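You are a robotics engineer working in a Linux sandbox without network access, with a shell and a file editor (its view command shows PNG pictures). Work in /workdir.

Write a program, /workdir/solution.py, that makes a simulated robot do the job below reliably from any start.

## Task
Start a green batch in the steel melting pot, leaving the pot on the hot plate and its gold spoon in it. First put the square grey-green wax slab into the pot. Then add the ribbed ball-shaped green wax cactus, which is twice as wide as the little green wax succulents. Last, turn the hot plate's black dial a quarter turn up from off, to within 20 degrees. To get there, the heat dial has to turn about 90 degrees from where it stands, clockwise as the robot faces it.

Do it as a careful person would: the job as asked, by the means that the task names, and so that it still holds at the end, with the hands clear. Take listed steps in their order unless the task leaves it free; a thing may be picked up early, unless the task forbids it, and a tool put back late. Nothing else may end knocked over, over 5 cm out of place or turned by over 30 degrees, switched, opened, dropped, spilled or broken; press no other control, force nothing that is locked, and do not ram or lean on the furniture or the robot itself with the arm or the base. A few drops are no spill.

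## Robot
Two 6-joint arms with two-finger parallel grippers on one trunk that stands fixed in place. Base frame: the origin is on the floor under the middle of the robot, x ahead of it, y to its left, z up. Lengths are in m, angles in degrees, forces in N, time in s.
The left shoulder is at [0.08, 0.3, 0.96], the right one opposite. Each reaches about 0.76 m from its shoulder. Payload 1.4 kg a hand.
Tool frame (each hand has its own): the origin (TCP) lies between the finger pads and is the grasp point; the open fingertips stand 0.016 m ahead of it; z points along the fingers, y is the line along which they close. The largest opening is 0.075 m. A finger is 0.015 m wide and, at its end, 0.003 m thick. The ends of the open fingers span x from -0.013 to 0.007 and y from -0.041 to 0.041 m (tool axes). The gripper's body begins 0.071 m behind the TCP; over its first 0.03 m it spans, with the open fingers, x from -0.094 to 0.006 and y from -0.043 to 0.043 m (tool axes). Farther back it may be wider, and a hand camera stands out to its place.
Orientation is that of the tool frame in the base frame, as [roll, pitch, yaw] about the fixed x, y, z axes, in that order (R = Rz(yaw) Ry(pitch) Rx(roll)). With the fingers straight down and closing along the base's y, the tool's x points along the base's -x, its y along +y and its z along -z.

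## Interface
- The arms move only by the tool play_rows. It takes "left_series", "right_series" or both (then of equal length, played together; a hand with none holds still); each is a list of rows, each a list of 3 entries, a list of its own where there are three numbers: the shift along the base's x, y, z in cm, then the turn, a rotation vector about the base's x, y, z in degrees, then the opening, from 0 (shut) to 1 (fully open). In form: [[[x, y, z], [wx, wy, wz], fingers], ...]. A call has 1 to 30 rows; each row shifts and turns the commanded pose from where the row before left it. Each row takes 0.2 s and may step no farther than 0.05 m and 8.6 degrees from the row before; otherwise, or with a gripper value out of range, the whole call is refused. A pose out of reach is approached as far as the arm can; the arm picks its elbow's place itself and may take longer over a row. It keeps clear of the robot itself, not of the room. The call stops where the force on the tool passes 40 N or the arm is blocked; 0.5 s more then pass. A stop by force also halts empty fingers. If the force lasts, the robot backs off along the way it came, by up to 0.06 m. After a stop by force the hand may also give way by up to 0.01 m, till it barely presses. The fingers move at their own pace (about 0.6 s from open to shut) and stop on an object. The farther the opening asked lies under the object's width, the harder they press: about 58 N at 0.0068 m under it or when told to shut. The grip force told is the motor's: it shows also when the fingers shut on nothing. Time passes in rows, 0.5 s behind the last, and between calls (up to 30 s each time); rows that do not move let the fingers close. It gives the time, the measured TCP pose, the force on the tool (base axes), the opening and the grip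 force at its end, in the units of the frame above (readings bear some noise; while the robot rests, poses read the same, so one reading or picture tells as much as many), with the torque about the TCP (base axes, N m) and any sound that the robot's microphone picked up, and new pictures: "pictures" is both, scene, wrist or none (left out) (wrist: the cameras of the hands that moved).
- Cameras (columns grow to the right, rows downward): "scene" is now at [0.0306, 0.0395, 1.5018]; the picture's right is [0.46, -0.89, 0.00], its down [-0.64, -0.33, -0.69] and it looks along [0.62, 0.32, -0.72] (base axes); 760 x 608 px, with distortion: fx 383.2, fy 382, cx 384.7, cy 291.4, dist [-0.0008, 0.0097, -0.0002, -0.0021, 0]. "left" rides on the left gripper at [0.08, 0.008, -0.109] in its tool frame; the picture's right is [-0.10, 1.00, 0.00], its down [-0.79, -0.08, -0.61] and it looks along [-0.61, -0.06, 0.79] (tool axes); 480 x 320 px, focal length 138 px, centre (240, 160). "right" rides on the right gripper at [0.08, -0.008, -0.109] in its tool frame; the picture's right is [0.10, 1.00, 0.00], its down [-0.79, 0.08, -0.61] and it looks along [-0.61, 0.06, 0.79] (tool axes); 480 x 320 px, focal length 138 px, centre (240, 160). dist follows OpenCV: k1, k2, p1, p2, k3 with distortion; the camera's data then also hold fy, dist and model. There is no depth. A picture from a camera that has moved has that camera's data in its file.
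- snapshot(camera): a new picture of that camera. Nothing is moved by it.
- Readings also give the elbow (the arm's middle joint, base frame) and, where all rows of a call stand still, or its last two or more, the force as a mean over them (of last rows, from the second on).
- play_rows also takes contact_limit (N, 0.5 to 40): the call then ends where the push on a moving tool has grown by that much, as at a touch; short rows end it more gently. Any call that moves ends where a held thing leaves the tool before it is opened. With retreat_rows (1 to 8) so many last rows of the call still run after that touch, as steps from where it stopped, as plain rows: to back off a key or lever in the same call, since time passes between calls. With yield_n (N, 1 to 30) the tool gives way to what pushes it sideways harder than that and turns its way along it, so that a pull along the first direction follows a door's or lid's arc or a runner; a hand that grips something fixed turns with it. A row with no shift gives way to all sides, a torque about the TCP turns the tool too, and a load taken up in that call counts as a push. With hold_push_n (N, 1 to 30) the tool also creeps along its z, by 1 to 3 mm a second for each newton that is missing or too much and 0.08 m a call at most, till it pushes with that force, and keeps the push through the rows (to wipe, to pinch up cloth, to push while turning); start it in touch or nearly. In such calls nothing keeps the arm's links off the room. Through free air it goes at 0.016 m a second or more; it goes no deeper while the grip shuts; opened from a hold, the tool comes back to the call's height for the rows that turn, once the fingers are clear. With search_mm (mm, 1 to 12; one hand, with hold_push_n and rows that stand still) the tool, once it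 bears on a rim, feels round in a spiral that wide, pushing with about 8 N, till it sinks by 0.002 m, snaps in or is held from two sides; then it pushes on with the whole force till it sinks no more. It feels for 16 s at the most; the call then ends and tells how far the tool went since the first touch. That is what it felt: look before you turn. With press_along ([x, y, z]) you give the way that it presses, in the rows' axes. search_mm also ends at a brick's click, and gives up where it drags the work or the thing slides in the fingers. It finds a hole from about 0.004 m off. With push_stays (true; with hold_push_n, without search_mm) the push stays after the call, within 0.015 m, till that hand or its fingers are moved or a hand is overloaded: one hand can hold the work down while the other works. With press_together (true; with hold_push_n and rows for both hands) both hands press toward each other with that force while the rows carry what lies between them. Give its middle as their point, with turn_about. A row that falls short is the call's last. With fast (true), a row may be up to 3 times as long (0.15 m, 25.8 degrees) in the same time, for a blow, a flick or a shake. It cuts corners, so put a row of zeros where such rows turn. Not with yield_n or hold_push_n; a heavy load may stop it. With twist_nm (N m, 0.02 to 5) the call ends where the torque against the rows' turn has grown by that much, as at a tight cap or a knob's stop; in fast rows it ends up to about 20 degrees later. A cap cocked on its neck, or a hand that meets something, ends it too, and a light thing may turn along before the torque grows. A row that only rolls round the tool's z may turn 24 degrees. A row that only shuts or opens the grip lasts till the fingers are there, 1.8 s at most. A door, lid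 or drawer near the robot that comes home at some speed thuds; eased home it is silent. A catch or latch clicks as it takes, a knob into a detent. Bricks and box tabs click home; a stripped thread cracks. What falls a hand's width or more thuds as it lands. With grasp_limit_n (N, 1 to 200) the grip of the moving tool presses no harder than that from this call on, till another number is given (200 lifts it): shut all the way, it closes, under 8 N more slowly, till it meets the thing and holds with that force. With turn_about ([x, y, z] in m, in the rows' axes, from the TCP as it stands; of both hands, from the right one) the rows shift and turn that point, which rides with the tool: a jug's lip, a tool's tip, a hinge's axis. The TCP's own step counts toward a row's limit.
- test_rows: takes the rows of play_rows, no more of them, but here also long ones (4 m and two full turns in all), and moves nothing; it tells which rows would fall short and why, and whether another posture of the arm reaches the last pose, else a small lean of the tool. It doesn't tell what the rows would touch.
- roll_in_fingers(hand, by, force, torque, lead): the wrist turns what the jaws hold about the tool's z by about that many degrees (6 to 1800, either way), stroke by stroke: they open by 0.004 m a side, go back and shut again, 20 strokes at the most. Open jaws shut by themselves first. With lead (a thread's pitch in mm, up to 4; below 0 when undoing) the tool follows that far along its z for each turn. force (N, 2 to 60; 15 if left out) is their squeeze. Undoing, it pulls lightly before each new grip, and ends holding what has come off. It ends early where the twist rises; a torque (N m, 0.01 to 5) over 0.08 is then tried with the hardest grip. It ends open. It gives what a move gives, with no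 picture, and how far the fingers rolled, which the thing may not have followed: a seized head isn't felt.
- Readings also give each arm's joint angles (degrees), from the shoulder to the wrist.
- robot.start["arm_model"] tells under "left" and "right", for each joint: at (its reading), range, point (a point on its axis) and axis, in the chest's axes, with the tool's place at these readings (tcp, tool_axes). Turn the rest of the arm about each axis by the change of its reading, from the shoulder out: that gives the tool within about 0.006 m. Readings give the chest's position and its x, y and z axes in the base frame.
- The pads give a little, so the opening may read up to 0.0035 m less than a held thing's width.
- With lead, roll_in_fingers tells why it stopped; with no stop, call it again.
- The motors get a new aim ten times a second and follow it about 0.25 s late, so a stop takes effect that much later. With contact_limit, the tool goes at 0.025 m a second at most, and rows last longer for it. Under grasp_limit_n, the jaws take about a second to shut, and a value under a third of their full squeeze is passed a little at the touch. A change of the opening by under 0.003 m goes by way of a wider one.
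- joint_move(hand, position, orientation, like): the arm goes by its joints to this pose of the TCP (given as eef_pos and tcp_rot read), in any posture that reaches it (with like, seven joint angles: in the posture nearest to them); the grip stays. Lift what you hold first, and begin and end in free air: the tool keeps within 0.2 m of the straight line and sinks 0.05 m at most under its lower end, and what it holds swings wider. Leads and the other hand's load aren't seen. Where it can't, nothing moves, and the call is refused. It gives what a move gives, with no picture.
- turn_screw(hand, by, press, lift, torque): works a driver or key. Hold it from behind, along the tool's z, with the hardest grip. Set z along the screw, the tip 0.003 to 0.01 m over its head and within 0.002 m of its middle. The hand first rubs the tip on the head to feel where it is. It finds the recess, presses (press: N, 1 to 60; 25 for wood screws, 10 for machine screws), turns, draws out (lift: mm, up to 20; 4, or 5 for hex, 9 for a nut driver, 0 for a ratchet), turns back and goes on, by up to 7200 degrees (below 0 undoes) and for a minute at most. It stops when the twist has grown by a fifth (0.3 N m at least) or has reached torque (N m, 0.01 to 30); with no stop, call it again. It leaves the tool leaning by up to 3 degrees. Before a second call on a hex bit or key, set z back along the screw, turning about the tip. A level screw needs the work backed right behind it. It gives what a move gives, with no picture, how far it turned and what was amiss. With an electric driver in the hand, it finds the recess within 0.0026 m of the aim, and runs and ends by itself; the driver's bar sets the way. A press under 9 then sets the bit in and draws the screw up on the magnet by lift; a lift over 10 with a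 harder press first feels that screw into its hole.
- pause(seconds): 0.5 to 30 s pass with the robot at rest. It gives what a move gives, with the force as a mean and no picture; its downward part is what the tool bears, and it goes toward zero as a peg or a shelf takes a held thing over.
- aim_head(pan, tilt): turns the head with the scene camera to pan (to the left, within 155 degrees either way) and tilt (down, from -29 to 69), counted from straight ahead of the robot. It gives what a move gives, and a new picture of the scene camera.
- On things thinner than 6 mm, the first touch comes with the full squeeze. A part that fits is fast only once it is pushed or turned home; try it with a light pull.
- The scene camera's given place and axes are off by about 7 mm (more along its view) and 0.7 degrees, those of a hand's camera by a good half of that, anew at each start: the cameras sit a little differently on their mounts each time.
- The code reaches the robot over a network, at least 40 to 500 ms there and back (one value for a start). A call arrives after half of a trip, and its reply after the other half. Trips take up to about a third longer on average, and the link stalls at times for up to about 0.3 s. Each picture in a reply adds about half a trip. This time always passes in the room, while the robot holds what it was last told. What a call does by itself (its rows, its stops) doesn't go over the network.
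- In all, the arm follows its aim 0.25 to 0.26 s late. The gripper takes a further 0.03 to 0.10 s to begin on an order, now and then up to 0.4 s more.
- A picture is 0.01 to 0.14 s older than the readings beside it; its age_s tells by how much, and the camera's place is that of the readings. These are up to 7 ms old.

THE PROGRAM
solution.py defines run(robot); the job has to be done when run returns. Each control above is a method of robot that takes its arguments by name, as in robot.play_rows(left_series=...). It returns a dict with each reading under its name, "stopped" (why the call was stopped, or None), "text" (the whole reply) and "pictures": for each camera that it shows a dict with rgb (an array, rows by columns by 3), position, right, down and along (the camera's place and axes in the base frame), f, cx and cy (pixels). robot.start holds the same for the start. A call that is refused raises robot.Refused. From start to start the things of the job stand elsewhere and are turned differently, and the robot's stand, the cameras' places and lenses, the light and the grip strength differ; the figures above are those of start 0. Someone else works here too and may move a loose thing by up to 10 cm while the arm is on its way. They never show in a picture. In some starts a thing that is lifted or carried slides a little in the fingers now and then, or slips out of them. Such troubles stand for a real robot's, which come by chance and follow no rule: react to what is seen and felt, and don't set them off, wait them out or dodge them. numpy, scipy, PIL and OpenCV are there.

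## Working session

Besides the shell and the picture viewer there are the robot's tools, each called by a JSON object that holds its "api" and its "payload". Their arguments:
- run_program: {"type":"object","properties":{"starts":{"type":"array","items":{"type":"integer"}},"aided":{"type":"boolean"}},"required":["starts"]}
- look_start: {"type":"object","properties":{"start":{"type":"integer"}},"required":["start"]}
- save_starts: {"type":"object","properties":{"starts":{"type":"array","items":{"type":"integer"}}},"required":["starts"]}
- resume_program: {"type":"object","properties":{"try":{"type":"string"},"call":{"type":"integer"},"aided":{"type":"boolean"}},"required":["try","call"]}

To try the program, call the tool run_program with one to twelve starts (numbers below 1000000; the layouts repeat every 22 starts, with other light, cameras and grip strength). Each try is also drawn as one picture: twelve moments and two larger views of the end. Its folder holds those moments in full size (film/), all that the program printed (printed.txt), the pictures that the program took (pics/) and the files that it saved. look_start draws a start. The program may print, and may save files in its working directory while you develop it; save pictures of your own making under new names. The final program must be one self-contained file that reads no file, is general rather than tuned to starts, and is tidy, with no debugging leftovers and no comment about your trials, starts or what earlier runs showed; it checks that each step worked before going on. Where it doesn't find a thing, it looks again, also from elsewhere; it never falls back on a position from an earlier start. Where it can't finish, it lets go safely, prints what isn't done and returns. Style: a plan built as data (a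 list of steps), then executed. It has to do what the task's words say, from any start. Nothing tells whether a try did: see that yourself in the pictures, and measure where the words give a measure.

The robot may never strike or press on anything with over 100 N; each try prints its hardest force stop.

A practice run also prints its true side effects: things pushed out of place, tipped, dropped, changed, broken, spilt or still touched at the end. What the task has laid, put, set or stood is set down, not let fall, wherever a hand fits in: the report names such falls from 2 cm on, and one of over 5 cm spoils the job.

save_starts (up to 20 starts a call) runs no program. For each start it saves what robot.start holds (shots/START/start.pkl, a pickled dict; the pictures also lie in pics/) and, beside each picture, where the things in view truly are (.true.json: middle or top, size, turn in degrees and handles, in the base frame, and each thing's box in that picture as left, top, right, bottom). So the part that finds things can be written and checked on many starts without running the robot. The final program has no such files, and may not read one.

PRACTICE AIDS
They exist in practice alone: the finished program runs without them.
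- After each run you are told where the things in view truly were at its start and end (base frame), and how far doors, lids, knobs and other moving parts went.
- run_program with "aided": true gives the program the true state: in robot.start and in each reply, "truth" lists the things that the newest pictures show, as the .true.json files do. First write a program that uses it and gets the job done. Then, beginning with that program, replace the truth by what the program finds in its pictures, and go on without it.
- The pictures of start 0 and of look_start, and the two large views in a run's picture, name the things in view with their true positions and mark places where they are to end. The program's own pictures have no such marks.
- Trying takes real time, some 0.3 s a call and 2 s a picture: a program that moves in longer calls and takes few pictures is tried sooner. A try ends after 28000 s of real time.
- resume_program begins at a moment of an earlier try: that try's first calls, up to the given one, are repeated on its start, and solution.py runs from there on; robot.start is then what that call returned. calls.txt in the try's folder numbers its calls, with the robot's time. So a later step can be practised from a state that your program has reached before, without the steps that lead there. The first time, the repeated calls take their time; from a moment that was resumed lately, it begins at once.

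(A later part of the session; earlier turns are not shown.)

```bash
cd /workdir; cat dev/off.py dev/runs.py dev/potset.py dev/poteval.py dev/sheet.py; cat /tmp/t.py; ls runs | tail -20
```

```text
import sys,glob,pickle;sys.path.insert(0,'/workdir')
for f in sorted(glob.glob('/workdir/src/[a-y]_*.py')): exec(compile(open(f).read(),f,'exec'))
from lib import truth,start,grid,save,bowl
np.set_printoptions(suppress=True,linewidth=200,precision=4)
def hp(o): return np.array(o['left_eef_pos']),Rotation.from_euler('xyz',o['left_tcp_rot'],degrees=True).as_matrix()
def shot(o): return (o['pictures']['left'],*hp(o),o['left_finger_gap'])
def load(n,s): return pickle.load(open(f'/workdir/runs/{n:03d}_start{s}/log.pkl','rb'))
def show(v,curves,c=None,half=60,k=3,flip=True,txt='',img=None,cols=[(0,255,255),(255,0,0),(255,255,0)]):
    uv=v.project(np.vstack(curves)).mean(0) if c is None else v.project(c)
    M=np.array([[k,0,k*(half-uv[0])],[0,k,k*(half-uv[1])]],float)
    im=cv2.warpAffine((v.rgb if img is None else img).clip(0,255).astype(np.uint8),M,(int(2*half*k),)*2,flags=cv2.INTER_CUBIC)
    for i,cu in enumerate(curves):
        for p in v.project(cu): cv2.circle(im,tuple(((p*k+M[:,2])*16).astype(int)),10,cols[i%len(cols)],-1,cv2.LINE_AA,4)
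    if flip: im=np.ascontiguousarray(im[::-1,::-1])
    cv2.putText(im,txt,(4,14),0,.45,(255,255,0));return im
def dense(P,n=6): return np.vstack([np.linspace(a,b,n,endpoint=False) for a,b in zip(P[:-1],P[1:])])
def outline(v,P): e=hull_edges(v,P);return P[e[:,0]]
def mount_of(L): return calibrate_mount([shot(L['open']),shot(L['shut'])])
def desk_of(s): return Desk(truth(s%22)['heat dial']['pivot'],45)
class Dummy:
    def __init__(s,st): s.start=st
def joint_errors(arm,o,dp,dw):
    q=np.array(o['left_joint angles'])[Arm.JOINTS];t,Q,P,A=arm.forward(q)
    J=np.vstack([np.cross(A,t-P).T*np.pi/180/.002,A.T/.3]);return q,np.linalg.solve(J.T@J+np.eye(6)/2**2,J.T@np.r_[dp/.002,dw/.3])
def ortho(v,c,yaw,ur,vr,k):
    A=turn([0,0,yaw]);U,V=np.meshgrid(np.arange(*ur,1/k),-np.arange(*vr,1/k));P=np.array(c)+U[...,None]*A[:,0]+V[...,None]*A[:,1]
    uv=v.project(P).astype(np.float32);im=cv2.remap(v.rgb,uv[...,0],uv[...,1],cv2.INTER_CUBIC).clip(0,255).astype(np.uint8)
    m=(np.abs((U+.01)%.02-.01)<.6/k)&(np.abs((V+.01)%.02-.01)<.6/k);im[ndimage.binary_dilation(m)]=(0,255,255);return im
def unwrap_img(v,dd,r=.0155,a0=-170,a1=60,k=3):
    a=np.arange(a0,a1,1/k);x=np.arange(.004,-.019,-.00027/k*1.5);P=dd.to_base(round_dial(r,x[:,None],a[None]))
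    uv=v.project(P).astype(np.float32);im=(cv2.remap(v.rgb,uv[...,0],uv[...,1],cv2.INTER_CUBIC)*1.8).clip(0,255).astype(np.uint8)
    for t in range(-150,a1,50): im[:8,int((t-a0)*k)]=(255,0,0)
    for t in (0,-.005,-.01,-.015): im[np.abs(x-t).argmin(),:10]=(255,0,0)
    return im
def st(o):
    s=o['state'];return s['mount'],Desk(*s['desk']),s['error'],Pot(*s['pot'])
def draw_lines(v,d,ln):
    im=v.rgb.clip(0,255).astype(np.uint8).copy();im=cv2.resize(im,None,fx=1.3,fy=1.3)
    off=np.abs(ln.slant(d.axes))
    for n,m,l,o,no in zip(ln.normal,ln.middle,ln.length,off,ln.noise):
        t=np.cross(n,m);c=v.project(v.pos+m);e=unit(v.project(v.pos+m+.01*t)-c)*l/2
        col=[(255,0,0),(0,255,0),(0,128,255)][o.argmin()] if o.min()<3*no+.009 else (255,255,255)
        cv2.line(im,tuple(((c-e)*1.3).astype(int)),tuple(((c+e)*1.3).astype(int)),col,1,cv2.LINE_AA)
    return np.ascontiguousarray(im[::-1,::-1])

def replay(L):
    """Yield (index, tag, reply, job, view) with the job's state as logged, using the present look()."""
    J=Job(Dummy(start(0)))
    for i,(t,o) in enumerate(L):
        if 'state' not in o or t=='cal': continue
        s=o['state'];J.mount=s['mount'];J.desk=Desk(*s['desk']);J.pot=Pot(*s['pot']);W={w.name:w for w in (Slab,Cactus)}
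        J.places={W[k]:v and Pose(*v) for k,v in s['places'].items()};J.wax=W.get(s['wax']);J.held=s['held'] and Pose(*s['held'])
        J.arm.read(o);J.shot=lambda:shot(o)
        if t in('open','shut','bottom','released'): continue
        DEBUG.clear();v=J.look();yield i,t,o,J,v
exec(open('/workdir/dev/off.py').read())
import re,os
def runs(*ns): return [(n,int(re.search(r'start(\d+)',d).group(1))) for n in ns for d in sorted(glob.glob(f'/workdir/runs/{n:03d}_start*')) if os.path.exists(d+'/log.pkl')]
def tr(o,name): return next((x for x in o.get('truth') or [] if x['name']==name),None)
exec(open('/workdir/dev/runs.py').read())
# cache of levelled pot views with the true rim in the view's frame (via the held wax)
N={'wax slab':'grey-green wax slab','wax cactus':'green wax cactus'}
def true_rim(p): return np.r_[(np.array(p['centre'])+0.0555*heading(p['yaw']))[:2],POT_RIM]
if __name__=='__main__':
    S=[]
    for n,s in runs(*map(int,sys.argv[1:])):
        L=load(n,s)
        for i,t,o,J,v in replay(L):
            if not t.startswith(('handle','empty','over','down 0','check')): continue
            p=tr(o,'steel melting pot');ref=None
            if J.wax and p and tr(o,N[J.wax.name]):
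                R=v.error@J.arm.R;c=v.tcp+R@(J.held.p+J.held.R[:,2]*J.wax.height/2)
                ref=c+np.r_[bowl(p)[:2],POT_RIM]-tr(o,N[J.wax.name])['centre']
            v.rgb=v.rgb.astype(np.uint8);v.grey=None
            S.append((n,s,i,t,v.__dict__,J.pot.rim,ref))
    pickle.dump(S,open('/tmp/potset.pkl','wb'));print(len(S))
exec(open('/workdir/dev/runs.py').read())
S=pickle.load(open('/tmp/potset.pkl','rb'))
def mk(d):
    v=View.__new__(View);v.__dict__.update(d);v.rgb=v.rgb.astype(np.float32);v.grey=v.rgb.mean(2);return v
def evaluate(fn,noise=0.005,pics=0):
    rng=np.random.default_rng(0);E={};bad=[];last=None
    for n,s,i,t,d,guess,ref in S:
        v=mk(d);half=0.03 if not t.startswith('down') else 0.015 if '0.04' in t else 0
        if t.startswith('down') and last is not None: guess=last+rng.normal(0,noise*(1 if half else .5),3)
        DEBUG.clear();rim=fn(v,guess,half);last=rim if rim is not None else last
        key=t.split(' wax')[0]
        if rim is None: print('none',n,s,i,t,DEBUG);bad.append((99,n,s,i,t,v,guess,list(DEBUG)));continue
        e=(rim-ref)*1e3 if ref is not None else np.full(3,np.nan)
        if np.linalg.norm(e)>40: continue
        E.setdefault(key,[]).append(np.r_[e,DEBUG[-1][0]]);bad.append((np.nan_to_num(np.linalg.norm(e)),n,s,i,t,v,rim,list(DEBUG)))
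    for k,e in E.items():
        e=np.array(e);print(k.ljust(11),len(e),'agree min %.2f mean %.2f'%(e[:,3].min(),e[:,3].mean()),*(['mean',e[:,:3].mean(0).round(1),'sd',e[:,:3].std(0).round(1),'max',np.abs(e[:,:3]).max(0).round(1)] if np.isfinite(e[0,0]) else []))
    if pics:
        ims=[]
        for e,n,s,i,t,v,rim,dbg in sorted(bad,key=lambda b:-b[0])[:pics]:
            ims.append(show(v,[rim+circle(POT_INNER,-.002,48),rim+circle(POT_OUTER,-.001,48)],half=90,k=2.2,txt=f'{n} {s} {i} {t} {e:.0f} {dbg[-1][0]}'))
        save('/tmp/a.png',grid(ims,4))
import sys,glob,pickle,numpy as np,cv2
sys.path.insert(0,'/workdir');from lib import grid,save
# usage: sheet.py run start [tag substrings...]
L=pickle.load(open(f'/workdir/runs/{int(sys.argv[1]):03d}_start{sys.argv[2]}/log.pkl','rb'));ims=[]
for i,(t,o) in enumerate(L):
    if 'left' not in o['pictures'] or t=='cal': continue
    if sys.argv[3:] and not any((a in t) if not a[0].isdigit() else int(a.split('-')[0])<=i<=int(a.split('-')[-1]) for a in sys.argv[3:]): continue
    im=o['pictures']['left']['rgb'][::-1,::-1][70:,90:390].copy();cv2.putText(im,f'{i} {t}',(4,14),0,.45,(255,255,0));ims.append(im)
n=min(len(ims),6 if len(ims)>12 else 4);im=grid(ims,n)
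if n<6: im=cv2.resize(im,None,fx=1.4,fy=1.4,interpolation=cv2.INTER_CUBIC)
save('/tmp/a.png',im)
exec(open('/workdir/dev/poteval.py').read())
def make(Rc,a,b,outer_span,w_out,tiltsp=0.4):
    def contours(view,rim):
        angles=np.arange(-180,181,7.5);out=heading(bearing(rim-view.pos)+angles);mid=Rc*out-b*UP
        n=unit(np.cross(np.cross(UP,out),rim+mid-view.pos));nr,nz=(n*out).sum(1)[:,None],n[:,2:]
        off=(a*a*nr*out+b*b*nz*UP)/np.hypot(a*nr,b*nz);off*=np.sign(nr[24]);n=n*np.sign(nr[24])
        return mid-off,mid+off,n,np.abs(angles)<=outer_span
    def spot(view,guess,half,step):
        inner,outer,n,far=contours(view,guess)
        def score(offsets):
            def edge(points,n,most): return contrast(*[brightness(view,guess+offsets[:,None]+points+k*n) for k in (.002,-.0025)],most)
            return (1-w_out)*edge(inner,n,.5)+w_out*edge(outer[far],-n[far],.3)
        offset,best=best_offset(score,half,step);DEBUG.append(round(float(best),2))
        return guess+offset if best>.3 else None
    def measure(view,guess,half):
        centre=spot(view,guess,(half or .009,)*3,.003)
        if centre is None: return None
        inner,outer,n,far=contours(view,centre)
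        def arc(points):
            chain=np.c_[np.arange(len(points)-1),np.arange(1,len(points))]
            return view,view.grey,lambda x:centre+x[:3]+points@turn([x[3],x[4],0]).T,chain
        fit=fit_outlines([arc(inner),arc(outer[far][::-1])],np.zeros(5),[.004]*3+[tiltsp]*2,(3,2,2))
        DEBUG.append((round(fit.agreement,2),0))
        return centre+fit.x[:3] if fit.agreement>.35 else None
    return measure
if __name__=='__main__':
    import sys
    for p in eval(sys.argv[1]):
        print(p);evaluate(make(*p),pics=8)
009_start4
010_start1
011_start1
012_start1
013_start0
013_start14
013_start16
013_start17
013_start19
013_start4
014_start17
014_start4
015_start17
016_start22
016_start23
016_start25
016_start28
016_start39
016_start42
017_start100
```

```bash
cd /workdir; cat src/[a-y]_*.py > solution.py; python -c "import solution"
```

```text
(no output)
```

{"api": "run_program", "payload": {"starts": [26,36,38,41,34,37,40,61], "aided": true}}

```text
start 26: the program ran to its end; ended at 230 s after 130 calls; force stops 0; side effects: none; picture: runs/018_start26/film.png
truly, at the start (base frame, m): grey-green wax slab middle [0.384, 0.009, 0.759], turned -136.0 degrees; steel melting pot middle [0.684, 0.187, 0.849], turned -36.0 degrees; green wax cactus middle [0.44, 0.448, 0.764], turned -37.0 degrees; heat dial middle [0.645, 0.103, 0.778], turned to 0.0 degrees (shut 0.0, open 252.0); pink heart mould middle [0.371, 0.384, 0.756], turned -42.0 degrees; lime wax heart middle [0.514, 0.379, 0.803], turned 122.0 degrees; rose-shaped wax succulent middle [0.508, 0.342, 0.759], turned -45.0 degrees; sage wax heart middle [0.546, 0.359, 0.803], turned 144.0 degrees; ochre wax heart middle [0.472, 0.399, 0.754], turned 155.0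 degrees; tulip glass of lime hearts middle [0.513, 0.387, 0.777], turned 6.0 degrees; pointed wax succulent middle [0.531, 0.321, 0.758], turned -45.0 degrees; sage wax heart middle [0.557, 0.352, 0.801], turned -144.0 degrees; flat daisy mould middle [0.519, 0.221, 0.755], turned -32.0 degrees; tulip glass of sage hearts middle [0.556, 0.362, 0.777], turned -11.0 degrees; orange daisy glass candle middle [0.499, 0.436, 0.771], turned -45.0 degrees; plump-leaved wax succulent middle [0.562, 0.31, 0.757], turned -45.0 degrees
truly, at the end (base frame, m): steel melting pot middle [0.683, 0.187, 0.849], turned -35.0 degrees; green wax cactus middle [0.714, 0.164, 0.853], turned -74.0 degrees; heat dial middle [0.645, 0.103, 0.778], turned to 84.0 degrees (shut 0.0, open 252.0); white tissue middle [0.586, -0.203, 0.794], its own corners [[0.549, -0.227, 0.772], [0.582, -0.244, 0.779], [0.629, -0.181, 0.784], [0.599, -0.171, 0.763]], 47% lying open; gloves box middle [0.555, -0.457, 0.752], turned -34.0 degrees; steel weighing dish middle [0.407, 0.704, 1.01], turned -45.0 degrees; seven-cup succulent mould middle [0.229, 0.494, 0.836], turned -35.0 degrees; power strip middle [0.654, -0.266, 0.767], turned -62.0 degrees; cotton wicks box middle [0.649, -0.274, 0.737], turned -37.0 degrees; dye chips box middle [0.596, -0.495, 0.791], turned -56.0 degrees; blue silicone tub middle [0.306, 0.582, 0.838], turned -45.0 degrees; hot plate plug middle [0.675, -0.241, 0.794], turned -62.0 degrees; tool case lid middle [0.282, 0.529, 0.815], turned to -0.0 degrees (shut 0.0, open 100.0); scrap of wrapping film middle [0.652, -0.186, 0.763], turned -38.0 degrees; red power switch middle [0.709, -0.237, 0.785], turned to 11.0 degrees (shut -11.0, open 11.0); white tool case middle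 [0.281, 0.529, 0.778], turned -45.0 degrees
truly, parts that move: heat dial turns from 0 (shut) to 252 (open) degrees: 0 at the start, 0 to 84 on the way, 84 at the end; tool case lid turns from 0 (shut) to 100 (open) degrees: -0 at the start, -0 to -0 on the way, -0 at the end; red power switch turns from -11 (shut) to 11 (open) degrees: 11 at the start, 11 to 11 on the way, 11 at the end
Done.

start 36: the program ran to its end; ended at 220 s after 140 calls; force stops 0; side effects: none; picture: runs/018_start36/film.png
truly, at the start (base frame, m): grey-green wax slab middle [0.378, 0.103, 0.759], turned 60.0 degrees; steel melting pot middle [0.621, 0.236, 0.849], turned 27.0 degrees; green wax cactus middle [0.405, 0.483, 0.764], turned -37.0 degrees; heat dial middle [0.61, 0.138, 0.778], turned to 0.0 degrees (shut 0.0, open 252.0); lime wax heart middle [0.466, 0.419, 0.81], turned -156.0 degrees; lime wax heart middle [0.479, 0.415, 0.803], turned 122.0 degrees; flat daisy mould middle [0.484, 0.256, 0.755], turned -32.0 degrees; rose-shaped wax succulent middle [0.473, 0.378, 0.759], turned -45.0 degrees; pointed wax succulent middle [0.495, 0.356, 0.758], turned -45.0 degrees; lime wax heart middle [0.478, 0.435, 0.808], turned 72.0 degrees; tulip glass of lime hearts middle [0.478, 0.423, 0.777], turned 6.0 degrees; pink heart mould middle [0.336, 0.419, 0.756], turned -42.0 degrees; plump-leaved wax succulent middle [0.526, 0.346, 0.757], turned -45.0 degrees; ochre wax heart middle [0.437, 0.435, 0.754], turned 155.0 degrees; tulip glass of sage hearts middle [0.521, 0.397, 0.777], turned -11.0 degrees; bead-leaved wax succulent middle [0.55, 0.33, 0.757], turned -45.0 degrees
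truly, at the end (base frame, m): grey-green wax slab middle [0.652, 0.253, 0.829], turned 108.0 degrees; steel melting pot middle [0.621, 0.236, 0.849], turned 27.0 degrees; green wax cactus middle [0.642, 0.255, 0.853], turned -72.0 degrees; heat dial middle [0.61, 0.138, 0.778], turned to 94.0 degrees (shut 0.0, open 252.0); gloves box middle [0.52, -0.422, 0.752], turned -34.0 degrees; white tissue middle [0.551, -0.167, 0.794], its own corners [[0.514, -0.192, 0.772], [0.547, -0.209, 0.779], [0.594, -0.146, 0.784], [0.564, -0.136, 0.763]], 47% lying open; dye chips box middle [0.561, -0.459, 0.791], turned -56.0 degrees; power strip middle [0.619, -0.23, 0.767], turned -62.0 degrees; cotton wicks box middle [0.614, -0.239, 0.737], turned -37.0 degrees; hot plate plug middle [0.64, -0.205, 0.794], turned -62.0 degrees; scrap of wrapping film middle [0.616, -0.15, 0.763], turned -38.0 degrees; seven-cup succulent mould middle [0.194, 0.529, 0.836], turned -35.0 degrees; red power switch middle [0.674, -0.201, 0.785], turned to 11.0 degrees (shut -11.0, open 11.0); blue silicone tub middle [0.271, 0.617, 0.838], turned -45.0 degrees; tool case lid middle [0.246, 0.564, 0.815], turned to -0.0 degrees (shut 0.0, open 100.0); mica box middle [0.733, -0.276, 0.8], turned -24.0 degrees
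truly, parts that move: heat dial turns from 0 (shut) to 252 (open) degrees: 0 at the start, 0 to 94 on the way, 94 at the end; red power switch turns from -11 (shut) to 11 (open) degrees: 11 at the start, 11 to 11 on the way, 11 at the end; tool case lid turns from 0 (shut) to 100 (open) degrees: -0 at the start, -0 to -0 on the way, -0 at the end
Done.

start 38: the program ran to its end; ended at 188 s after 132 calls; force stops 0; side effects: none; picture: runs/018_start38/film.png
truly, at the start (base frame, m): grey-green wax slab middle [0.325, 0.054, 0.759], turned 147.0 degrees; steel melting pot middle [0.634, 0.236, 0.849], turned -5.0 degrees; green wax cactus middle [0.405, 0.483, 0.764], turned -37.0 degrees; heat dial middle [0.61, 0.138, 0.778], turned to 0.0 degrees (shut 0.0, open 252.0); lime wax heart middle [0.466, 0.419, 0.81], turned -156.0 degrees; lime wax heart middle [0.479, 0.415, 0.803], turned 122.0 degrees; flat daisy mould middle [0.484, 0.256, 0.755], turned -32.0 degrees; rose-shaped wax succulent middle [0.473, 0.378, 0.759], turned -45.0 degrees; pointed wax succulent middle [0.495, 0.356, 0.758], turned -45.0 degrees; lime wax heart middle [0.478, 0.435, 0.808], turned 72.0 degrees; tulip glass of lime hearts middle [0.478, 0.423, 0.777], turned 6.0 degrees; plump-leaved wax succulent middle [0.526, 0.346, 0.757], turned -45.0 degrees; pink heart mould middle [0.336, 0.419, 0.756], turned -42.0 degrees; ochre wax heart middle [0.437, 0.435, 0.754], turned 155.0 degrees; tulip glass of sage hearts middle [0.521, 0.397, 0.777], turned -11.0 degrees; bead-leaved wax succulent middle [0.55, 0.33, 0.757], turned -45.0 degrees
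truly, at the end (base frame, m): steel melting pot middle [0.634, 0.236, 0.849], turned -5.0 degrees; green wax cactus middle [0.668, 0.229, 0.853], turned -60.0 degrees; heat dial middle [0.61, 0.138, 0.778], turned to 94.6 degrees (shut 0.0, open 252.0); gloves box middle [0.52, -0.422, 0.752], turned -34.0 degrees; white tissue middle [0.551, -0.167, 0.794], its own corners [[0.514, -0.192, 0.772], [0.547, -0.209, 0.779], [0.594, -0.146, 0.784], [0.564, -0.136, 0.763]], 47% lying open; dye chips box middle [0.561, -0.459, 0.791], turned -56.0 degrees; power strip middle [0.619, -0.23, 0.767], turned -62.0 degrees; cotton wicks box middle [0.614, -0.239, 0.737], turned -37.0 degrees; hot plate plug middle [0.64, -0.205, 0.794], turned -62.0 degrees; steel weighing dish middle [0.371, 0.739, 1.01], turned -45.0 degrees; seven-cup succulent mould middle [0.194, 0.529, 0.836], turned -35.0 degrees; scrap of wrapping film middle [0.616, -0.15, 0.763], turned -38.0 degrees; blue silicone tub middle [0.271, 0.617, 0.838], turned -45.0 degrees; tool case lid middle [0.246, 0.564, 0.815], turned to -0.0 degrees (shut 0.0, open 100.0); red power switch middle [0.674, -0.201, 0.785], turned to 11.0 degrees (shut -11.0, open 11.0); white tool case middle [0.246, 0.564, 0.778], turned -45.0 degrees
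truly, parts that move: heat dial turns from 0 (shut) to 252 (open) degrees: 0 at the start, 0 to 94.6 on the way, 94.6 at the end; red power switch turns from -11 (shut) to 11 (open) degrees: 11 at the start, 11 to 11 on the way, 11 at the end; tool case lid turns from 0 (shut) to 100 (open) degrees: -0 at the start, -0 to -0 on the way, -0 at the end
Done.

start 41: the program ran to its end; ended at 203 s after 149 calls; force stops 0; side effects: none; picture: runs/018_start41/film.png
truly, at the start (base frame, m): grey-green wax slab middle [0.334, 0.233, 0.759], turned -50.0 degrees; steel melting pot middle [0.681, 0.329, 0.849], turned -51.0 degrees; green wax cactus middle [0.44, 0.589, 0.764], turned -37.0 degrees; heat dial middle [0.645, 0.244, 0.778], turned to 0.0 degrees (shut 0.0, open 252.0); flat daisy mould middle [0.519, 0.362, 0.755], turned -32.0 degrees; small flower mould middle [0.543, 0.284, 0.756], turned -20.0 degrees; gloves box middle [0.555, -0.316, 0.752], turned -34.0 degrees; cactus mould middle [0.584, 0.247, 0.769], turned -45.0 degrees; dye chips box middle [0.596, -0.353, 0.791], turned -56.0 degrees; pointed wax succulent middle [0.531, 0.462, 0.758], turned -45.0 degrees; rose-shaped wax succulent middle [0.508, 0.484, 0.759], turned -45.0 degrees; plump-leaved wax succulent middle [0.562, 0.452, 0.757], turned -45.0 degrees; lime wax heart middle [0.501, 0.526, 0.81], turned -156.0 degrees; sage wax heart middle [0.546, 0.501, 0.803], turned 144.0 degrees; lime wax heart middle [0.514, 0.521, 0.803], turned 122.0 degrees; sage wax heart middle [0.557, 0.494, 0.801], turned -144.0 degrees
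truly, at the end (base frame, m): grey-green wax slab middle [0.713, 0.311, 0.836], turned 7.0 degrees; steel melting pot middle [0.682, 0.331, 0.849], turned -51.0 degrees; green wax cactus middle [0.682, 0.295, 0.85], turned -72.0 degrees; heat dial middle [0.645, 0.244, 0.778], turned to 90.7 degrees (shut 0.0, open 252.0); gloves box middle [0.555, -0.316, 0.752], turned -34.0 degrees; dye chips box middle [0.596, -0.353, 0.791], turned -56.0 degrees; seven-cup succulent mould middle [0.229, 0.635, 0.836], turned -35.0 degrees; white tissue middle [0.586, -0.061, 0.794], its own corners [[0.549, -0.086, 0.772], [0.582, -0.103, 0.779], [0.629, -0.04, 0.784], [0.599, -0.03, 0.763]], 47% lying open; power strip middle [0.654, -0.124, 0.767], turned -62.0 degrees; cotton wicks box middle [0.649, -0.133, 0.737], turned -37.0 degrees; tool case lid middle [0.282, 0.67, 0.815], turned to -0.0 degrees (shut 0.0, open 100.0); hot plate plug middle [0.675, -0.099, 0.794], turned -62.0 degrees; blue pen cap middle [0.472, -0.327, 0.538], turned -98.0 degrees; blue silicone tub middle [0.306, 0.723, 0.838], turned -45.0 degrees; red pen cap middle [0.536, -0.272, 0.538], turned 120.0 degrees; scrap of wrapping film middle [0.652, -0.044, 0.763], turned -38.0 degrees
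truly, parts that move: heat dial turns from 0 (shut) to 252 (open) degrees: 0 at the start, 0 to 90.7 on the way, 90.7 at the end; tool case lid turns from 0 (shut) to 100 (open) degrees: -0 at the start, -0 to -0 on the way, -0 at the end
Done.

start 34: the program ran to its end; ended at 207 s after 151 calls; force stops 0; side effects: none; picture: runs/018_start34/film.png
truly, at the start (base frame, m): grey-green wax slab middle [0.509, 0.085, 0.759], turned -45.0 degrees; steel melting pot middle [0.726, 0.212, 0.849], turned -43.0 degrees; green wax cactus middle [0.511, 0.448, 0.764], turned -37.0 degrees; heat dial middle [0.716, 0.103, 0.778], turned to 0.0 degrees (shut 0.0, open 252.0); pink heart mould middle [0.442, 0.384, 0.756], turned -42.0 degrees; seven-cup succulent mould middle [0.3, 0.494, 0.836], turned -35.0 degrees; rose-shaped wax succulent middle [0.579, 0.342, 0.759], turned -45.0 degrees; tulip glass of lime hearts middle [0.584, 0.387, 0.777], turned 6.0 degrees; tool case lid middle [0.352, 0.529, 0.815], turned to -0.0 degrees (shut 0.0, open 100.0); pointed wax succulent middle [0.601, 0.321, 0.758], turned -45.0 degrees; flat daisy mould middle [0.59, 0.221, 0.755], turned -32.0 degrees; orange daisy glass candle middle [0.569, 0.436, 0.771], turned -45.0 degrees; black plastic spacer middle [0.484, 0.502, 0.753], turned -129.0 degrees; white tool case middle [0.352, 0.529, 0.778], turned -45.0 degrees; tulip glass of sage hearts middle [0.627, 0.362, 0.777], turned -11.0 degrees; plain white heart tealight middle [0.523, 0.503, 0.764], turned -45.0 degrees
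truly, at the end (base frame, m): grey-green wax slab middle [0.755, 0.186, 0.844], turned -10.0 degrees; steel melting pot middle [0.726, 0.212, 0.849], turned -43.0 degrees; green wax cactus middle [0.729, 0.187, 0.85], turned -89.0 degrees; heat dial middle [0.716, 0.103, 0.778], turned to 84.3 degrees (shut 0.0, open 252.0); white tissue middle [0.657, -0.203, 0.794], its own corners [[0.62, -0.227, 0.772], [0.653, -0.244, 0.779], [0.7, -0.181, 0.784], [0.67, -0.171, 0.763]], 47% lying open; vanilla oil bottle cap middle [0.389, 0.757, 1.055], turned -135.0 degrees; seven-cup succulent mould middle [0.3, 0.494, 0.836], turned -35.0 degrees; vanilla oil bottle middle [0.389, 0.757, 1.018], turned -135.0 degrees; gloves box middle [0.626, -0.457, 0.752], turned -34.0 degrees; steel weighing dish middle [0.477, 0.704, 1.01], turned -45.0 degrees; blue silicone tub middle [0.377, 0.582, 0.838], turned -45.0 degrees; tool case lid middle [0.352, 0.529, 0.815], turned to -0.0 degrees (shut 0.0, open 100.0); dye chips box middle [0.667, -0.495, 0.791], turned -56.0 degrees; power strip middle [0.725, -0.266, 0.767], turned -62.0 degrees; cotton wicks box middle [0.72, -0.274, 0.737], turned -37.0 degrees; kitchen scale tare button middle [0.19, 0.572, 0.769], slid to -0.0 (shut 0.0, open 0.002)
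truly, parts that move: heat dial turns from 0 (shut) to 252 (open) degrees: 0 at the start, 0 to 84.3 on the way, 84.3 at the end; tool case lid turns from 0 (shut) to 100 (open) degrees: -0 at the start, -0 to -0 on the way, -0 at the end; kitchen scale tare button slides from 0 (shut) to 2 (open) mm: -0 at the start, -0 to -0 on the way, -0 at the end
Done.

start 37: the program ran to its end; ended at 77 s after 48 calls; force stops 0; side effects: none; picture: runs/018_start37/film.png
truly, at the start (base frame, m): grey-green wax slab middle [0.509, 0.085, 0.759], turned -45.0 degrees; steel melting pot middle [0.726, 0.212, 0.849], turned -43.0 degrees; green wax cactus middle [0.511, 0.448, 0.764], turned -37.0 degrees; heat dial middle [0.716, 0.103, 0.778], turned to 0.0 degrees (shut 0.0, open 252.0); pink heart mould middle [0.442, 0.384, 0.756], turned -42.0 degrees; seven-cup succulent mould middle [0.3, 0.494, 0.836], turned -35.0 degrees; rose-shaped wax succulent middle [0.579, 0.342, 0.759], turned -45.0 degrees; tulip glass of lime hearts middle [0.584, 0.387, 0.777], turned 6.0 degrees; tool case lid middle [0.352, 0.529, 0.815], turned to -0.0 degrees (shut 0.0, open 100.0); sage wax heart middle [0.616, 0.359, 0.803], turned 144.0 degrees; pointed wax succulent middle [0.601, 0.321, 0.758], turned -45.0 degrees; flat daisy mould middle [0.59, 0.221, 0.755], turned -32.0 degrees; orange daisy glass candle middle [0.569, 0.436, 0.771], turned -45.0 degrees; black plastic spacer middle [0.484, 0.502, 0.753], turned -129.0 degrees; white tool case middle [0.352, 0.529, 0.778], turned -45.0 degrees; tulip glass of sage hearts middle [0.627, 0.362, 0.777], turned -11.0 degrees
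truly, at the end (base frame, m): grey-green wax slab middle [0.505, 0.085, 0.759], turned -45.0 degrees; steel melting pot middle [0.726, 0.212, 0.849], turned -43.0 degrees; green wax cactus middle [0.511, 0.448, 0.764], turned -37.0 degrees; heat dial middle [0.716, 0.103, 0.778], turned to 0.0 degrees (shut 0.0, open 252.0); white tissue middle [0.657, -0.203, 0.794], its own corners [[0.62, -0.227, 0.772], [0.653, -0.244, 0.779], [0.7, -0.181, 0.784], [0.67, -0.171, 0.763]], 47% lying open; vanilla oil bottle cap middle [0.389, 0.757, 1.055], turned -135.0 degrees; gloves box middle [0.626, -0.457, 0.752], turned -34.0 degrees; vanilla oil bottle middle [0.389, 0.757, 1.018], turned -135.0 degrees; seven-cup succulent mould middle [0.3, 0.494, 0.836], turned -35.0 degrees; steel weighing dish middle [0.477, 0.704, 1.01], turned -45.0 degrees; blue silicone tub middle [0.377, 0.582, 0.838], turned -45.0 degrees; tool case lid middle [0.352, 0.529, 0.815], turned to -0.0 degrees (shut 0.0, open 100.0); power strip middle [0.725, -0.266, 0.767], turned -62.0 degrees; cotton wicks box middle [0.72, -0.274, 0.737], turned -37.0 degrees; hot plate plug middle [0.746, -0.241, 0.794], turned -62.0 degrees; kitchen scale tare button middle [0.19, 0.572, 0.769], slid to -0.0 (shut 0.0, open 0.002)
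truly, parts that move: heat dial turns from 0 (shut) to 252 (open) degrees: 0 at the start, 0 to 0 on the way, 0 at the end; tool case lid turns from 0 (shut) to 100 (open) degrees: -0 at the start, -0 to -0 on the way, -0 at the end; kitchen scale tare button slides from 0 (shut) to 2 (open) mm: -0 at the start, -0 to -0 on the way, -0 at the end
Stopped, because no way into the pot. Not done: put the slab into the pot; put the cactus into the pot; turn the dial a quarter turn up; take the hand away.

start 40: the program ran to its end; ended at 122 s after 77 calls; force stops 0; side effects: none; picture: runs/018_start40/film.png
truly, at the start (base frame, m): grey-green wax slab middle [0.509, 0.085, 0.759], turned -45.0 degrees; steel melting pot middle [0.726, 0.212, 0.849], turned -43.0 degrees; green wax cactus middle [0.511, 0.448, 0.764], turned -37.0 degrees; heat dial middle [0.716, 0.103, 0.778], turned to 0.0 degrees (shut 0.0, open 252.0); pink heart mould middle [0.442, 0.384, 0.756], turned -42.0 degrees; seven-cup succulent mould middle [0.3, 0.494, 0.836], turned -35.0 degrees; rose-shaped wax succulent middle [0.579, 0.342, 0.759], turned -45.0 degrees; tulip glass of lime hearts middle [0.584, 0.387, 0.777], turned 6.0 degrees; pointed wax succulent middle [0.601, 0.321, 0.758], turned -45.0 degrees; tool case lid middle [0.352, 0.529, 0.815], turned to -0.0 degrees (shut 0.0, open 100.0); flat daisy mould middle [0.59, 0.221, 0.755], turned -32.0 degrees; black plastic spacer middle [0.484, 0.502, 0.753], turned -129.0 degrees; white tool case middle [0.352, 0.529, 0.778], turned -45.0 degrees; tulip glass of sage hearts middle [0.627, 0.362, 0.777], turned -11.0 degrees; plump-leaved wax succulent middle [0.632, 0.31, 0.757], turned -45.0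 degrees; plain white heart tealight middle [0.523, 0.503, 0.764], turned -45.0 degrees
truly, at the end (base frame, m): grey-green wax slab middle [0.754, 0.186, 0.845], turned -15.0 degrees; steel melting pot middle [0.726, 0.212, 0.849], turned -43.0 degrees; green wax cactus middle [0.51, 0.445, 0.764], turned -37.0 degrees; heat dial middle [0.716, 0.103, 0.778], turned to 0.0 degrees (shut 0.0, open 252.0); white tissue middle [0.657, -0.203, 0.794], its own corners [[0.62, -0.227, 0.772], [0.653, -0.244, 0.779], [0.7, -0.181, 0.784], [0.67, -0.171, 0.763]], 47% lying open; seven-cup succulent mould middle [0.3, 0.494, 0.836], turned -35.0 degrees; gloves box middle [0.626, -0.457, 0.752], turned -34.0 degrees; steel weighing dish middle [0.477, 0.704, 1.01], turned -45.0 degrees; blue silicone tub middle [0.377, 0.582, 0.838], turned -45.0 degrees; tool case lid middle [0.352, 0.529, 0.815], turned to -0.0 degrees (shut 0.0, open 100.0); power strip middle [0.725, -0.266, 0.767], turned -62.0 degrees; cotton wicks box middle [0.72, -0.274, 0.737], turned -37.0 degrees; hot plate plug middle [0.746, -0.241, 0.794], turned -62.0 degrees; kitchen scale tare button middle [0.19, 0.572, 0.769], slid to -0.0 (shut 0.0, open 0.002); white tool case middle [0.352, 0.529, 0.778], turned -45.0 degrees; kitchen scale middle [0.212, 0.672, 0.759], turned -45.0 degrees
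truly, parts that move: heat dial turns from 0 (shut) to 252 (open) degrees: 0 at the start, 0 to 0 on the way, 0 at the end; tool case lid turns from 0 (shut) to 100 (open) degrees: -0 at the start, -0 to -0 on the way, -0 at the end; kitchen scale tare button slides from 0 (shut) to 2 (open) mm: -0 at the start, -0 to -0 on the way, -0 at the end
Stopped, because no way into the pot. Not done: put the cactus into the pot; turn the dial a quarter turn up; take the hand away.

start 61: the program ran to its end; ended at 191 s after 144 calls; force stops 0; side effects: none; picture: runs/018_start61/film.png
truly, at the start (base frame, m): grey-green wax slab middle [0.381, 0.185, 0.759], turned 169.0 degrees; steel melting pot middle [0.667, 0.345, 0.849], turned -1.0 degrees; green wax cactus middle [0.44, 0.589, 0.764], turned -37.0 degrees; heat dial middle [0.645, 0.244, 0.778], turned to 0.0 degrees (shut 0.0, open 252.0); flat daisy mould middle [0.519, 0.362, 0.755], turned -32.0 degrees; small flower mould middle [0.543, 0.284, 0.756], turned -20.0 degrees; gloves box middle [0.555, -0.316, 0.752], turned -34.0 degrees; dye chips box middle [0.596, -0.353, 0.791], turned -56.0 degrees; cactus mould middle [0.584, 0.247, 0.769], turned -45.0 degrees; pointed wax succulent middle [0.531, 0.462, 0.758], turned -45.0 degrees; rose-shaped wax succulent middle [0.508, 0.484, 0.759], turned -45.0 degrees; plump-leaved wax succulent middle [0.562, 0.452, 0.757], turned -45.0 degrees; lime wax heart middle [0.501, 0.526, 0.81], turned -156.0 degrees; sage wax heart middle [0.546, 0.501, 0.803], turned 144.0 degrees; pink heart mould middle [0.371, 0.525, 0.756], turned -42.0 degrees; lime wax heart middle [0.514, 0.521, 0.803], turned 122.0 degrees
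truly, at the end (base frame, m): grey-green wax slab middle [0.698, 0.342, 0.841], turned 171.0 degrees; steel melting pot middle [0.667, 0.345, 0.849], turned -1.0 degrees; green wax cactus middle [0.681, 0.35, 0.856], turned -82.0 degrees; heat dial middle [0.645, 0.244, 0.778], turned to 93.4 degrees (shut 0.0, open 252.0); gloves box middle [0.555, -0.316, 0.752], turned -34.0 degrees; dye chips box middle [0.596, -0.353, 0.791], turned -56.0 degrees; white tissue middle [0.586, -0.061, 0.794], its own corners [[0.549, -0.086, 0.772], [0.582, -0.103, 0.779], [0.629, -0.04, 0.784], [0.599, -0.03, 0.763]], 47% lying open; seven-cup succulent mould middle [0.229, 0.635, 0.836], turned -35.0 degrees; power strip middle [0.654, -0.124, 0.767], turned -62.0 degrees; cotton wicks box middle [0.649, -0.133, 0.737], turned -37.0 degrees; hot plate plug middle [0.675, -0.099, 0.794], turned -62.0 degrees; tool case lid middle [0.282, 0.67, 0.815], turned to -0.0 degrees (shut 0.0, open 100.0); red pen cap middle [0.536, -0.272, 0.538], turned 120.0 degrees; blue silicone tub middle [0.306, 0.723, 0.838], turned -45.0 degrees; scrap of wrapping film middle [0.652, -0.044, 0.763], turned -38.0 degrees; red power switch middle [0.709, -0.095, 0.785], turned to 11.0 degrees (shut -11.0, open 11.0)
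truly, parts that move: heat dial turns from 0 (shut) to 252 (open) degrees: 0 at the start, 0 to 93.4 on the way, 93.4 at the end; tool case lid turns from 0 (shut) to 100 (open) degrees: -0 at the start, -0 to -0 on the way, -0 at the end; red power switch turns from -11 (shut) to 11 (open) degrees: 11 at the start, 11 to 11 on the way, 11 at the end
Done.
```

```bash
cd /workdir; for s in 37 40 34; do echo == $s; cut -c1-220 runs/018_start$s/say.txt; echo; done
```

```text
== 37
survey 45.000 [0.714,0.112,0.778] 0.89623415 [0.744,0.184,0.88]   | [0.72]
pot [14.8,3.3,-6.8] [-0.2,-3.0,-0.8]   | [[0.03,0.81,0.92],[0.15,0.35],0.75,(0.83,[1.3,0.3,-0.8])]
pot [4.7,0.3,-2.3] [0.4,-3.2,-1.1]   | [0.74,(0.79,[4.7,0.3,-2.3])]
handle 136 0.23545903 0.12548786   | []
pot [2.6,-2.1,-2.7] [0.1,-2.5,-1.5]   | [0.71,(0.75,[1.1,-0.6,0.3])]
spoon -83.910 0.39534524 -0.0368042   | []
look 0.120 [13.5,2.2,-3.7] [-1.2,-2.8,-0.8]   | [[0.05],(1.0,0.98,-0.004),(1.0,0.98,-0.004)]
look 0.045 [-0.6,-1.7,1.2] [-1.1,-3.1,-1.0]   | [[0.05],(1.0,0.98,-0.002),(1.0,0.98,-0.002)]
grip 0.054 25.000 [17.1,-1.2,17.5]   | []
lifted 0.054 [18.5,-1.7,18.5]   | [('held',1.0,[1.0,-1.8,1.4,-0.6,1.4,-0.2])]
pot [-6.4,-1.1,2.5] [0.0,-2.7,-1.5]   | [('held',0.61,[5.3,-1.1,-2.4,-0.0,-3.5,-1.2]),0.69,(0.59,[2.6,0.4,-0.5])]
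spoon -85.134 0.3895862 -0.08173294   | []
plan [5.1,-1.5,0.3] -0.049 [22.6,-3.2,17.2]   | [((0),(68),(0))]
down 0.040 [10.7,-1.9,-2.0] [0.4,-2.6,-1.4] [-0.7,0.2,89.2]   | [('held',0.64,[-2.6,-0.4,1.7,-0.2,3.9,1.0]),0.68,(0.62,[1.7,1.1,-0.5])]

== 40
survey 45.500 [0.726,0.124,0.778] 0.808422 [0.756,0.198,0.88]   | [0.65]
pot [0.6,-14.8,-2.5] [-2.2,-1.3,-0.8]   | [[0.02,0.51,1.21],[0.2,0.47],0.76,(0.89,[0.6,0.2,-1.0])]
pot [3.5,-1.8,-1.0] [-1.6,-1.0,-1.1]   | [0.81,(0.8,[2.0,-0.3,-1.0])]
handle 137 0.21062736 0.10887344   | []
pot [1.7,-0.5,-1.0] [-1.2,-0.7,-0.8]   | [0.72,(0.75,[3.2,1.0,-2.5])]
spoon -83.910 0.39553276 -0.062684536   | []
look 0.120 [-0.7,-12.8,-0.6] [-2.9,0.3,1.0]   | [[0.04],(1.0,1.0,-0.001),(1.0,1.0,-0.001)]
look 0.045 [-1.0,-2.5,0.4] [-2.6,0.5,0.8]   | [[0.03],(1.0,1.0,-0.0),(1.0,1.0,-0.0)]
grip 0.054 23.700 [14.6,-0.8,19.0]   | []
lifted 0.054 [15.4,-0.9,19.0]   | [('held',0.85,[0.6,-1.0,0.1,-0.2,0.5,0.0])]
pot [-1.3,0.6,0.4] [-1.2,-0.6,-1.0]   | [('held',0.54,[3.5,-0.2,-0.3,0.1,-0.4,-0.2]),0.7,(0.69,[6.2,-0.9,-2.6])]
spoon -82.410 0.3897688 -0.10343143   | []
plan [6.0,1.2,0.5] -0.045 [18.7,-1.3,18.8]   | [((0),(68),(0))]
down 0.040 [2.1,-1.7,0.1] [-0.885,-0.968,-0.657] [-0.7,-0.2,82.7]   | [('held',0.66,[-3.5,-0.3,2.8,0.0,1.7,0.8]),0.67,(0.59,[2.1,4.3,-1.4])]
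plan [-4.3,1.6,0.8] -0.042 [15.8,-1.3,21.0]   | [((0),(65),(0))]
down 0.012 [-0.9,-0.4,0.4] [-1.0,-1.0,-0.9] [-0.2,-0.8,56.5]   | [('held',0.79,[-0.7,0.6,0.8,-0.0,1.0,-0.2]),(0.7,[-0.9,-0.4,0.4])]
bottom [-0.2,-0.3,0.6] [-1.1,0.0,1.0]   | []
pot [-0.4,-1.3,0.2] [-1.2,-0.4,-1.1]   | [0.7,(0.69,[-1.9,3.2,0.2])]
spoon -83.910 0.2503102 0.079031944   | []
look 0.120 [-1.2,-9.2,-2.5] [-2.3,-2.1,-0.8]   | [[0.19],(0.8,0.86,-0.002),(0.81,0.86,-0.002)]
look 0.045 [-1.5,-3.2,1.2] [-2.5,-2.3,-0.4]   | [[0.21],(0.71,0.86,-0.001),(0.7,0.86,-0.001)]
grip 0.051 19.300 [2.9,0.1,16.7]   | []
lifted 0.051 [3.6,-1.1,21.6]   | [('held',0.69,[-1.3,-1.1,5.4,0.2,6.8,-0.0])]
pot [-1.4,-0.3,-0.4] [-1.2,-0.5,-1.2]   | [('held',0.82,[-1.1,0.3,2.1,0.1,0.6,-0.3]),0.73,(0.69,[0.1,1.2,-1.9])]
spoon -81.737 0.25021273 0.08200121   | []

== 34
survey 45.000 [0.708,0.103,0.778] 0.8791911 [0.735,0.175,0.88]   | [0.7]
pot [15.7,12.1,1.3] [3.9,0.2,-3.0]   | [[0.06,0.53,1.38],[0.21,0.52],0.58,(0.78,[3.7,0.1,-1.7])]
pot [8.4,0.4,0.5] [4.7,0.0,-2.5]   | [0.78,(0.82,[2.4,-1.1,-1.0])]
handle 136 0.23799273 0.096314855   | []
pot [1.7,1.4,0.3] [5.1,0.0,-2.2]   | [0.74,(0.75,[0.2,2.9,-1.2])]
spoon -86.910 0.39496404 -0.051302746   | []
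look 0.120 [10.7,3.5,-1.5] [3.1,-0.9,-4.2]   | [[0.03],(1.0,0.98,-0.002),(1.0,0.98,-0.002)]
look 0.045 [2.5,2.4,0.2] [3.1,-1.3,-4.7]   | [[0.05],(1.0,0.99,-0.001),(1.0,0.99,-0.001)]
grip 0.054 21.700 [13.3,-0.5,19.1]   | []
lifted 0.054 [13.6,-0.7,19.5]   | [('held',0.91,[-0.1,-0.8,0.7,-0.2,1.2,0.2])]
pot [0.3,0.4,0.6] [5.2,0.1,-2.1]   | [('held',0.67,[4.1,-0.1,-1.1,-0.2,-2.6,0.9]),0.76,(0.73,[4.8,0.4,-2.4])]
spoon -85.410 0.39170715 -0.04686171   | []
plan [-0.9,0.5,-0.8] -0.045 [16.7,-0.5,19.1]   | [((0),(62),(0))]
down 0.040 [-0.0,0.8,1.1] [5.4,0.1,-2.6] [0.1,-0.4,83.2]   | [('held',0.62,[-3.5,-0.5,2.2,-0.1,5.3,-0.4]),0.68,(0.7,[3.0,2.3,-1.9])]
plan [-2.6,1.5,-0.8] -0.042 [14.9,-1.2,19.6]   | [((0),(62),(0))]
down 0.012 [-0.3,-0.3,-0.5] [5.5,0.2,-2.4] [0.1,0.7,52.8]   | [('held',0.83,[-1.2,-0.4,1.6,-0.2,0.2,0.9]),(0.79,[-0.3,-0.3,-0.5])]
bottom [-1.9,0.3,-1.5] [-0.7,-0.3,1.4]   | []
pot [-0.5,-0.8,0.2] [5.0,0.2,-2.1]   | [0.78,(0.76,[2.5,-0.8,-1.3])]
spoon -89.044 0.2438782 0.1010623   | []
look 0.120 [17.8,15.9,-1.5] [3.1,1.5,-3.9]   | [[0.18],(0.85,0.83,-0.001),(0.85,0.83,-0.001)]
look 0.045 [0.4,1.8,-0.7] [3.4,1.7,-4.1]   | [[0.2],(0.68,0.88,-0.002),(0.64,0.87,-0.002)]
grip 0.051 16.400 [6.9,-0.1,19.7]   | []
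lifted 0.051 [9.1,-0.9,18.9]   | [('held',0.67,[0.3,-0.9,-0.0,0.0,5.7,0.1])]
pot [0.4,-2.2,-1.4] [5.3,0.2,-1.6]   | [('held',0.82,[-0.2,0.0,2.4,-0.1,2.1,0.0]),0.76,(0.75,[3.4,0.8,-1.4])]
spoon -87.544 0.24998291 0.104970455   | []
plan [-7.5,2.1,-0.8] -0.030 [9.6,-0.8,20.9]   | [((0),(62),(0))]
down 0.040 [0.1,2.6,0.8] [5.2,0.3,-2.5] [0.9,-0.3,69.7]   | [('held',0.82,[-1.2,0.1,0.6,-0.3,2.9,0.8]),0.72,(0.71,[3.1,1.1,-0.7])]
plan [-8.4,2.0,-0.4] -0.028 [9.5,-0.5,21.1]   | [((0),(62),(0))]
down 0.012 [-1.7,-1.4,1.1] [5.4,0.4,-2.0] [0.3,-0.9,38.7]   | [('held',0.82,[-1.1,-0.3,0.7,0.0,-0.4,0.1]),(0.7,[-1.7,-1.4,1.1])]
bottom [0.3,1.3,5.5] [-0.3,-0.1,2.0]   | []
pot [1.6,0.9,-0.9] [5.1,0.1,-2.0]   | [0.78,(0.81,[3.1,0.9,-0.9])]
spoon -89.634 0.24169473 0.5110401   | []
dial0 [18.5,-6.7,2.2] [5.2,0.8,-2.6]   | [(4,1.41)]
dial1 [1.3,0.1,1.1] [5.9,-0.6,-1.1]   | [(((40),(28)),(0.018)),(2,1.02)]
dial2 [-1.0,1.6,-1.3] [5.6,-1.1,-1.5]   | [(2,1.12)]
angle -2.080 [0.0] 12.000 9.000   | [0.82]
dial2 [-0.5,-2.0,2.5] [5.6,-1.1,-1.8]   | [(4,1.27)]
angle 10.955 [12.4] 12.000 9.000   | [0.73]
dial2 [0.2,0.9,-0.6] [5.4,-0.8,-1.8]   | [(2,1.13)]
angle 25.553 [26.2] 12.000 12.000   | [0.76]
dial2 [-1.2,-0.3,-0.2] [5.4,-0.7,-2.0]   | [(2,1.15)]
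angle 31.248 [31.9] 12.000 12.000   | [0.73]
dial2 [1.5,0.4,-0.1] [5.3,-0.8,-2.0]   | [(2,1.15)]
angle 42.006 [43.7] 15.000 12.000   | [0.67]
dial2 [-0.0,-0.1,1.1] [5.4,-0.8,-2.0]   | [(2,1.12)]
angle 58.833 [58.7] 15.000 12.000   | [0.67]
dial2 [-0.5,-0.2,-0.1] [5.3,-0.7,-2.1]   | [(2,1.13)]
angle 67.810 [69.3] 15.000 12.000   | [0.73]
dial2 [-0.1,-0.4,-0.0] [5.4,-0.7,-2.0]   | [(2,1.13)]
angle 83.098 [84.3] 15.000 12.000   | [0.75]
```

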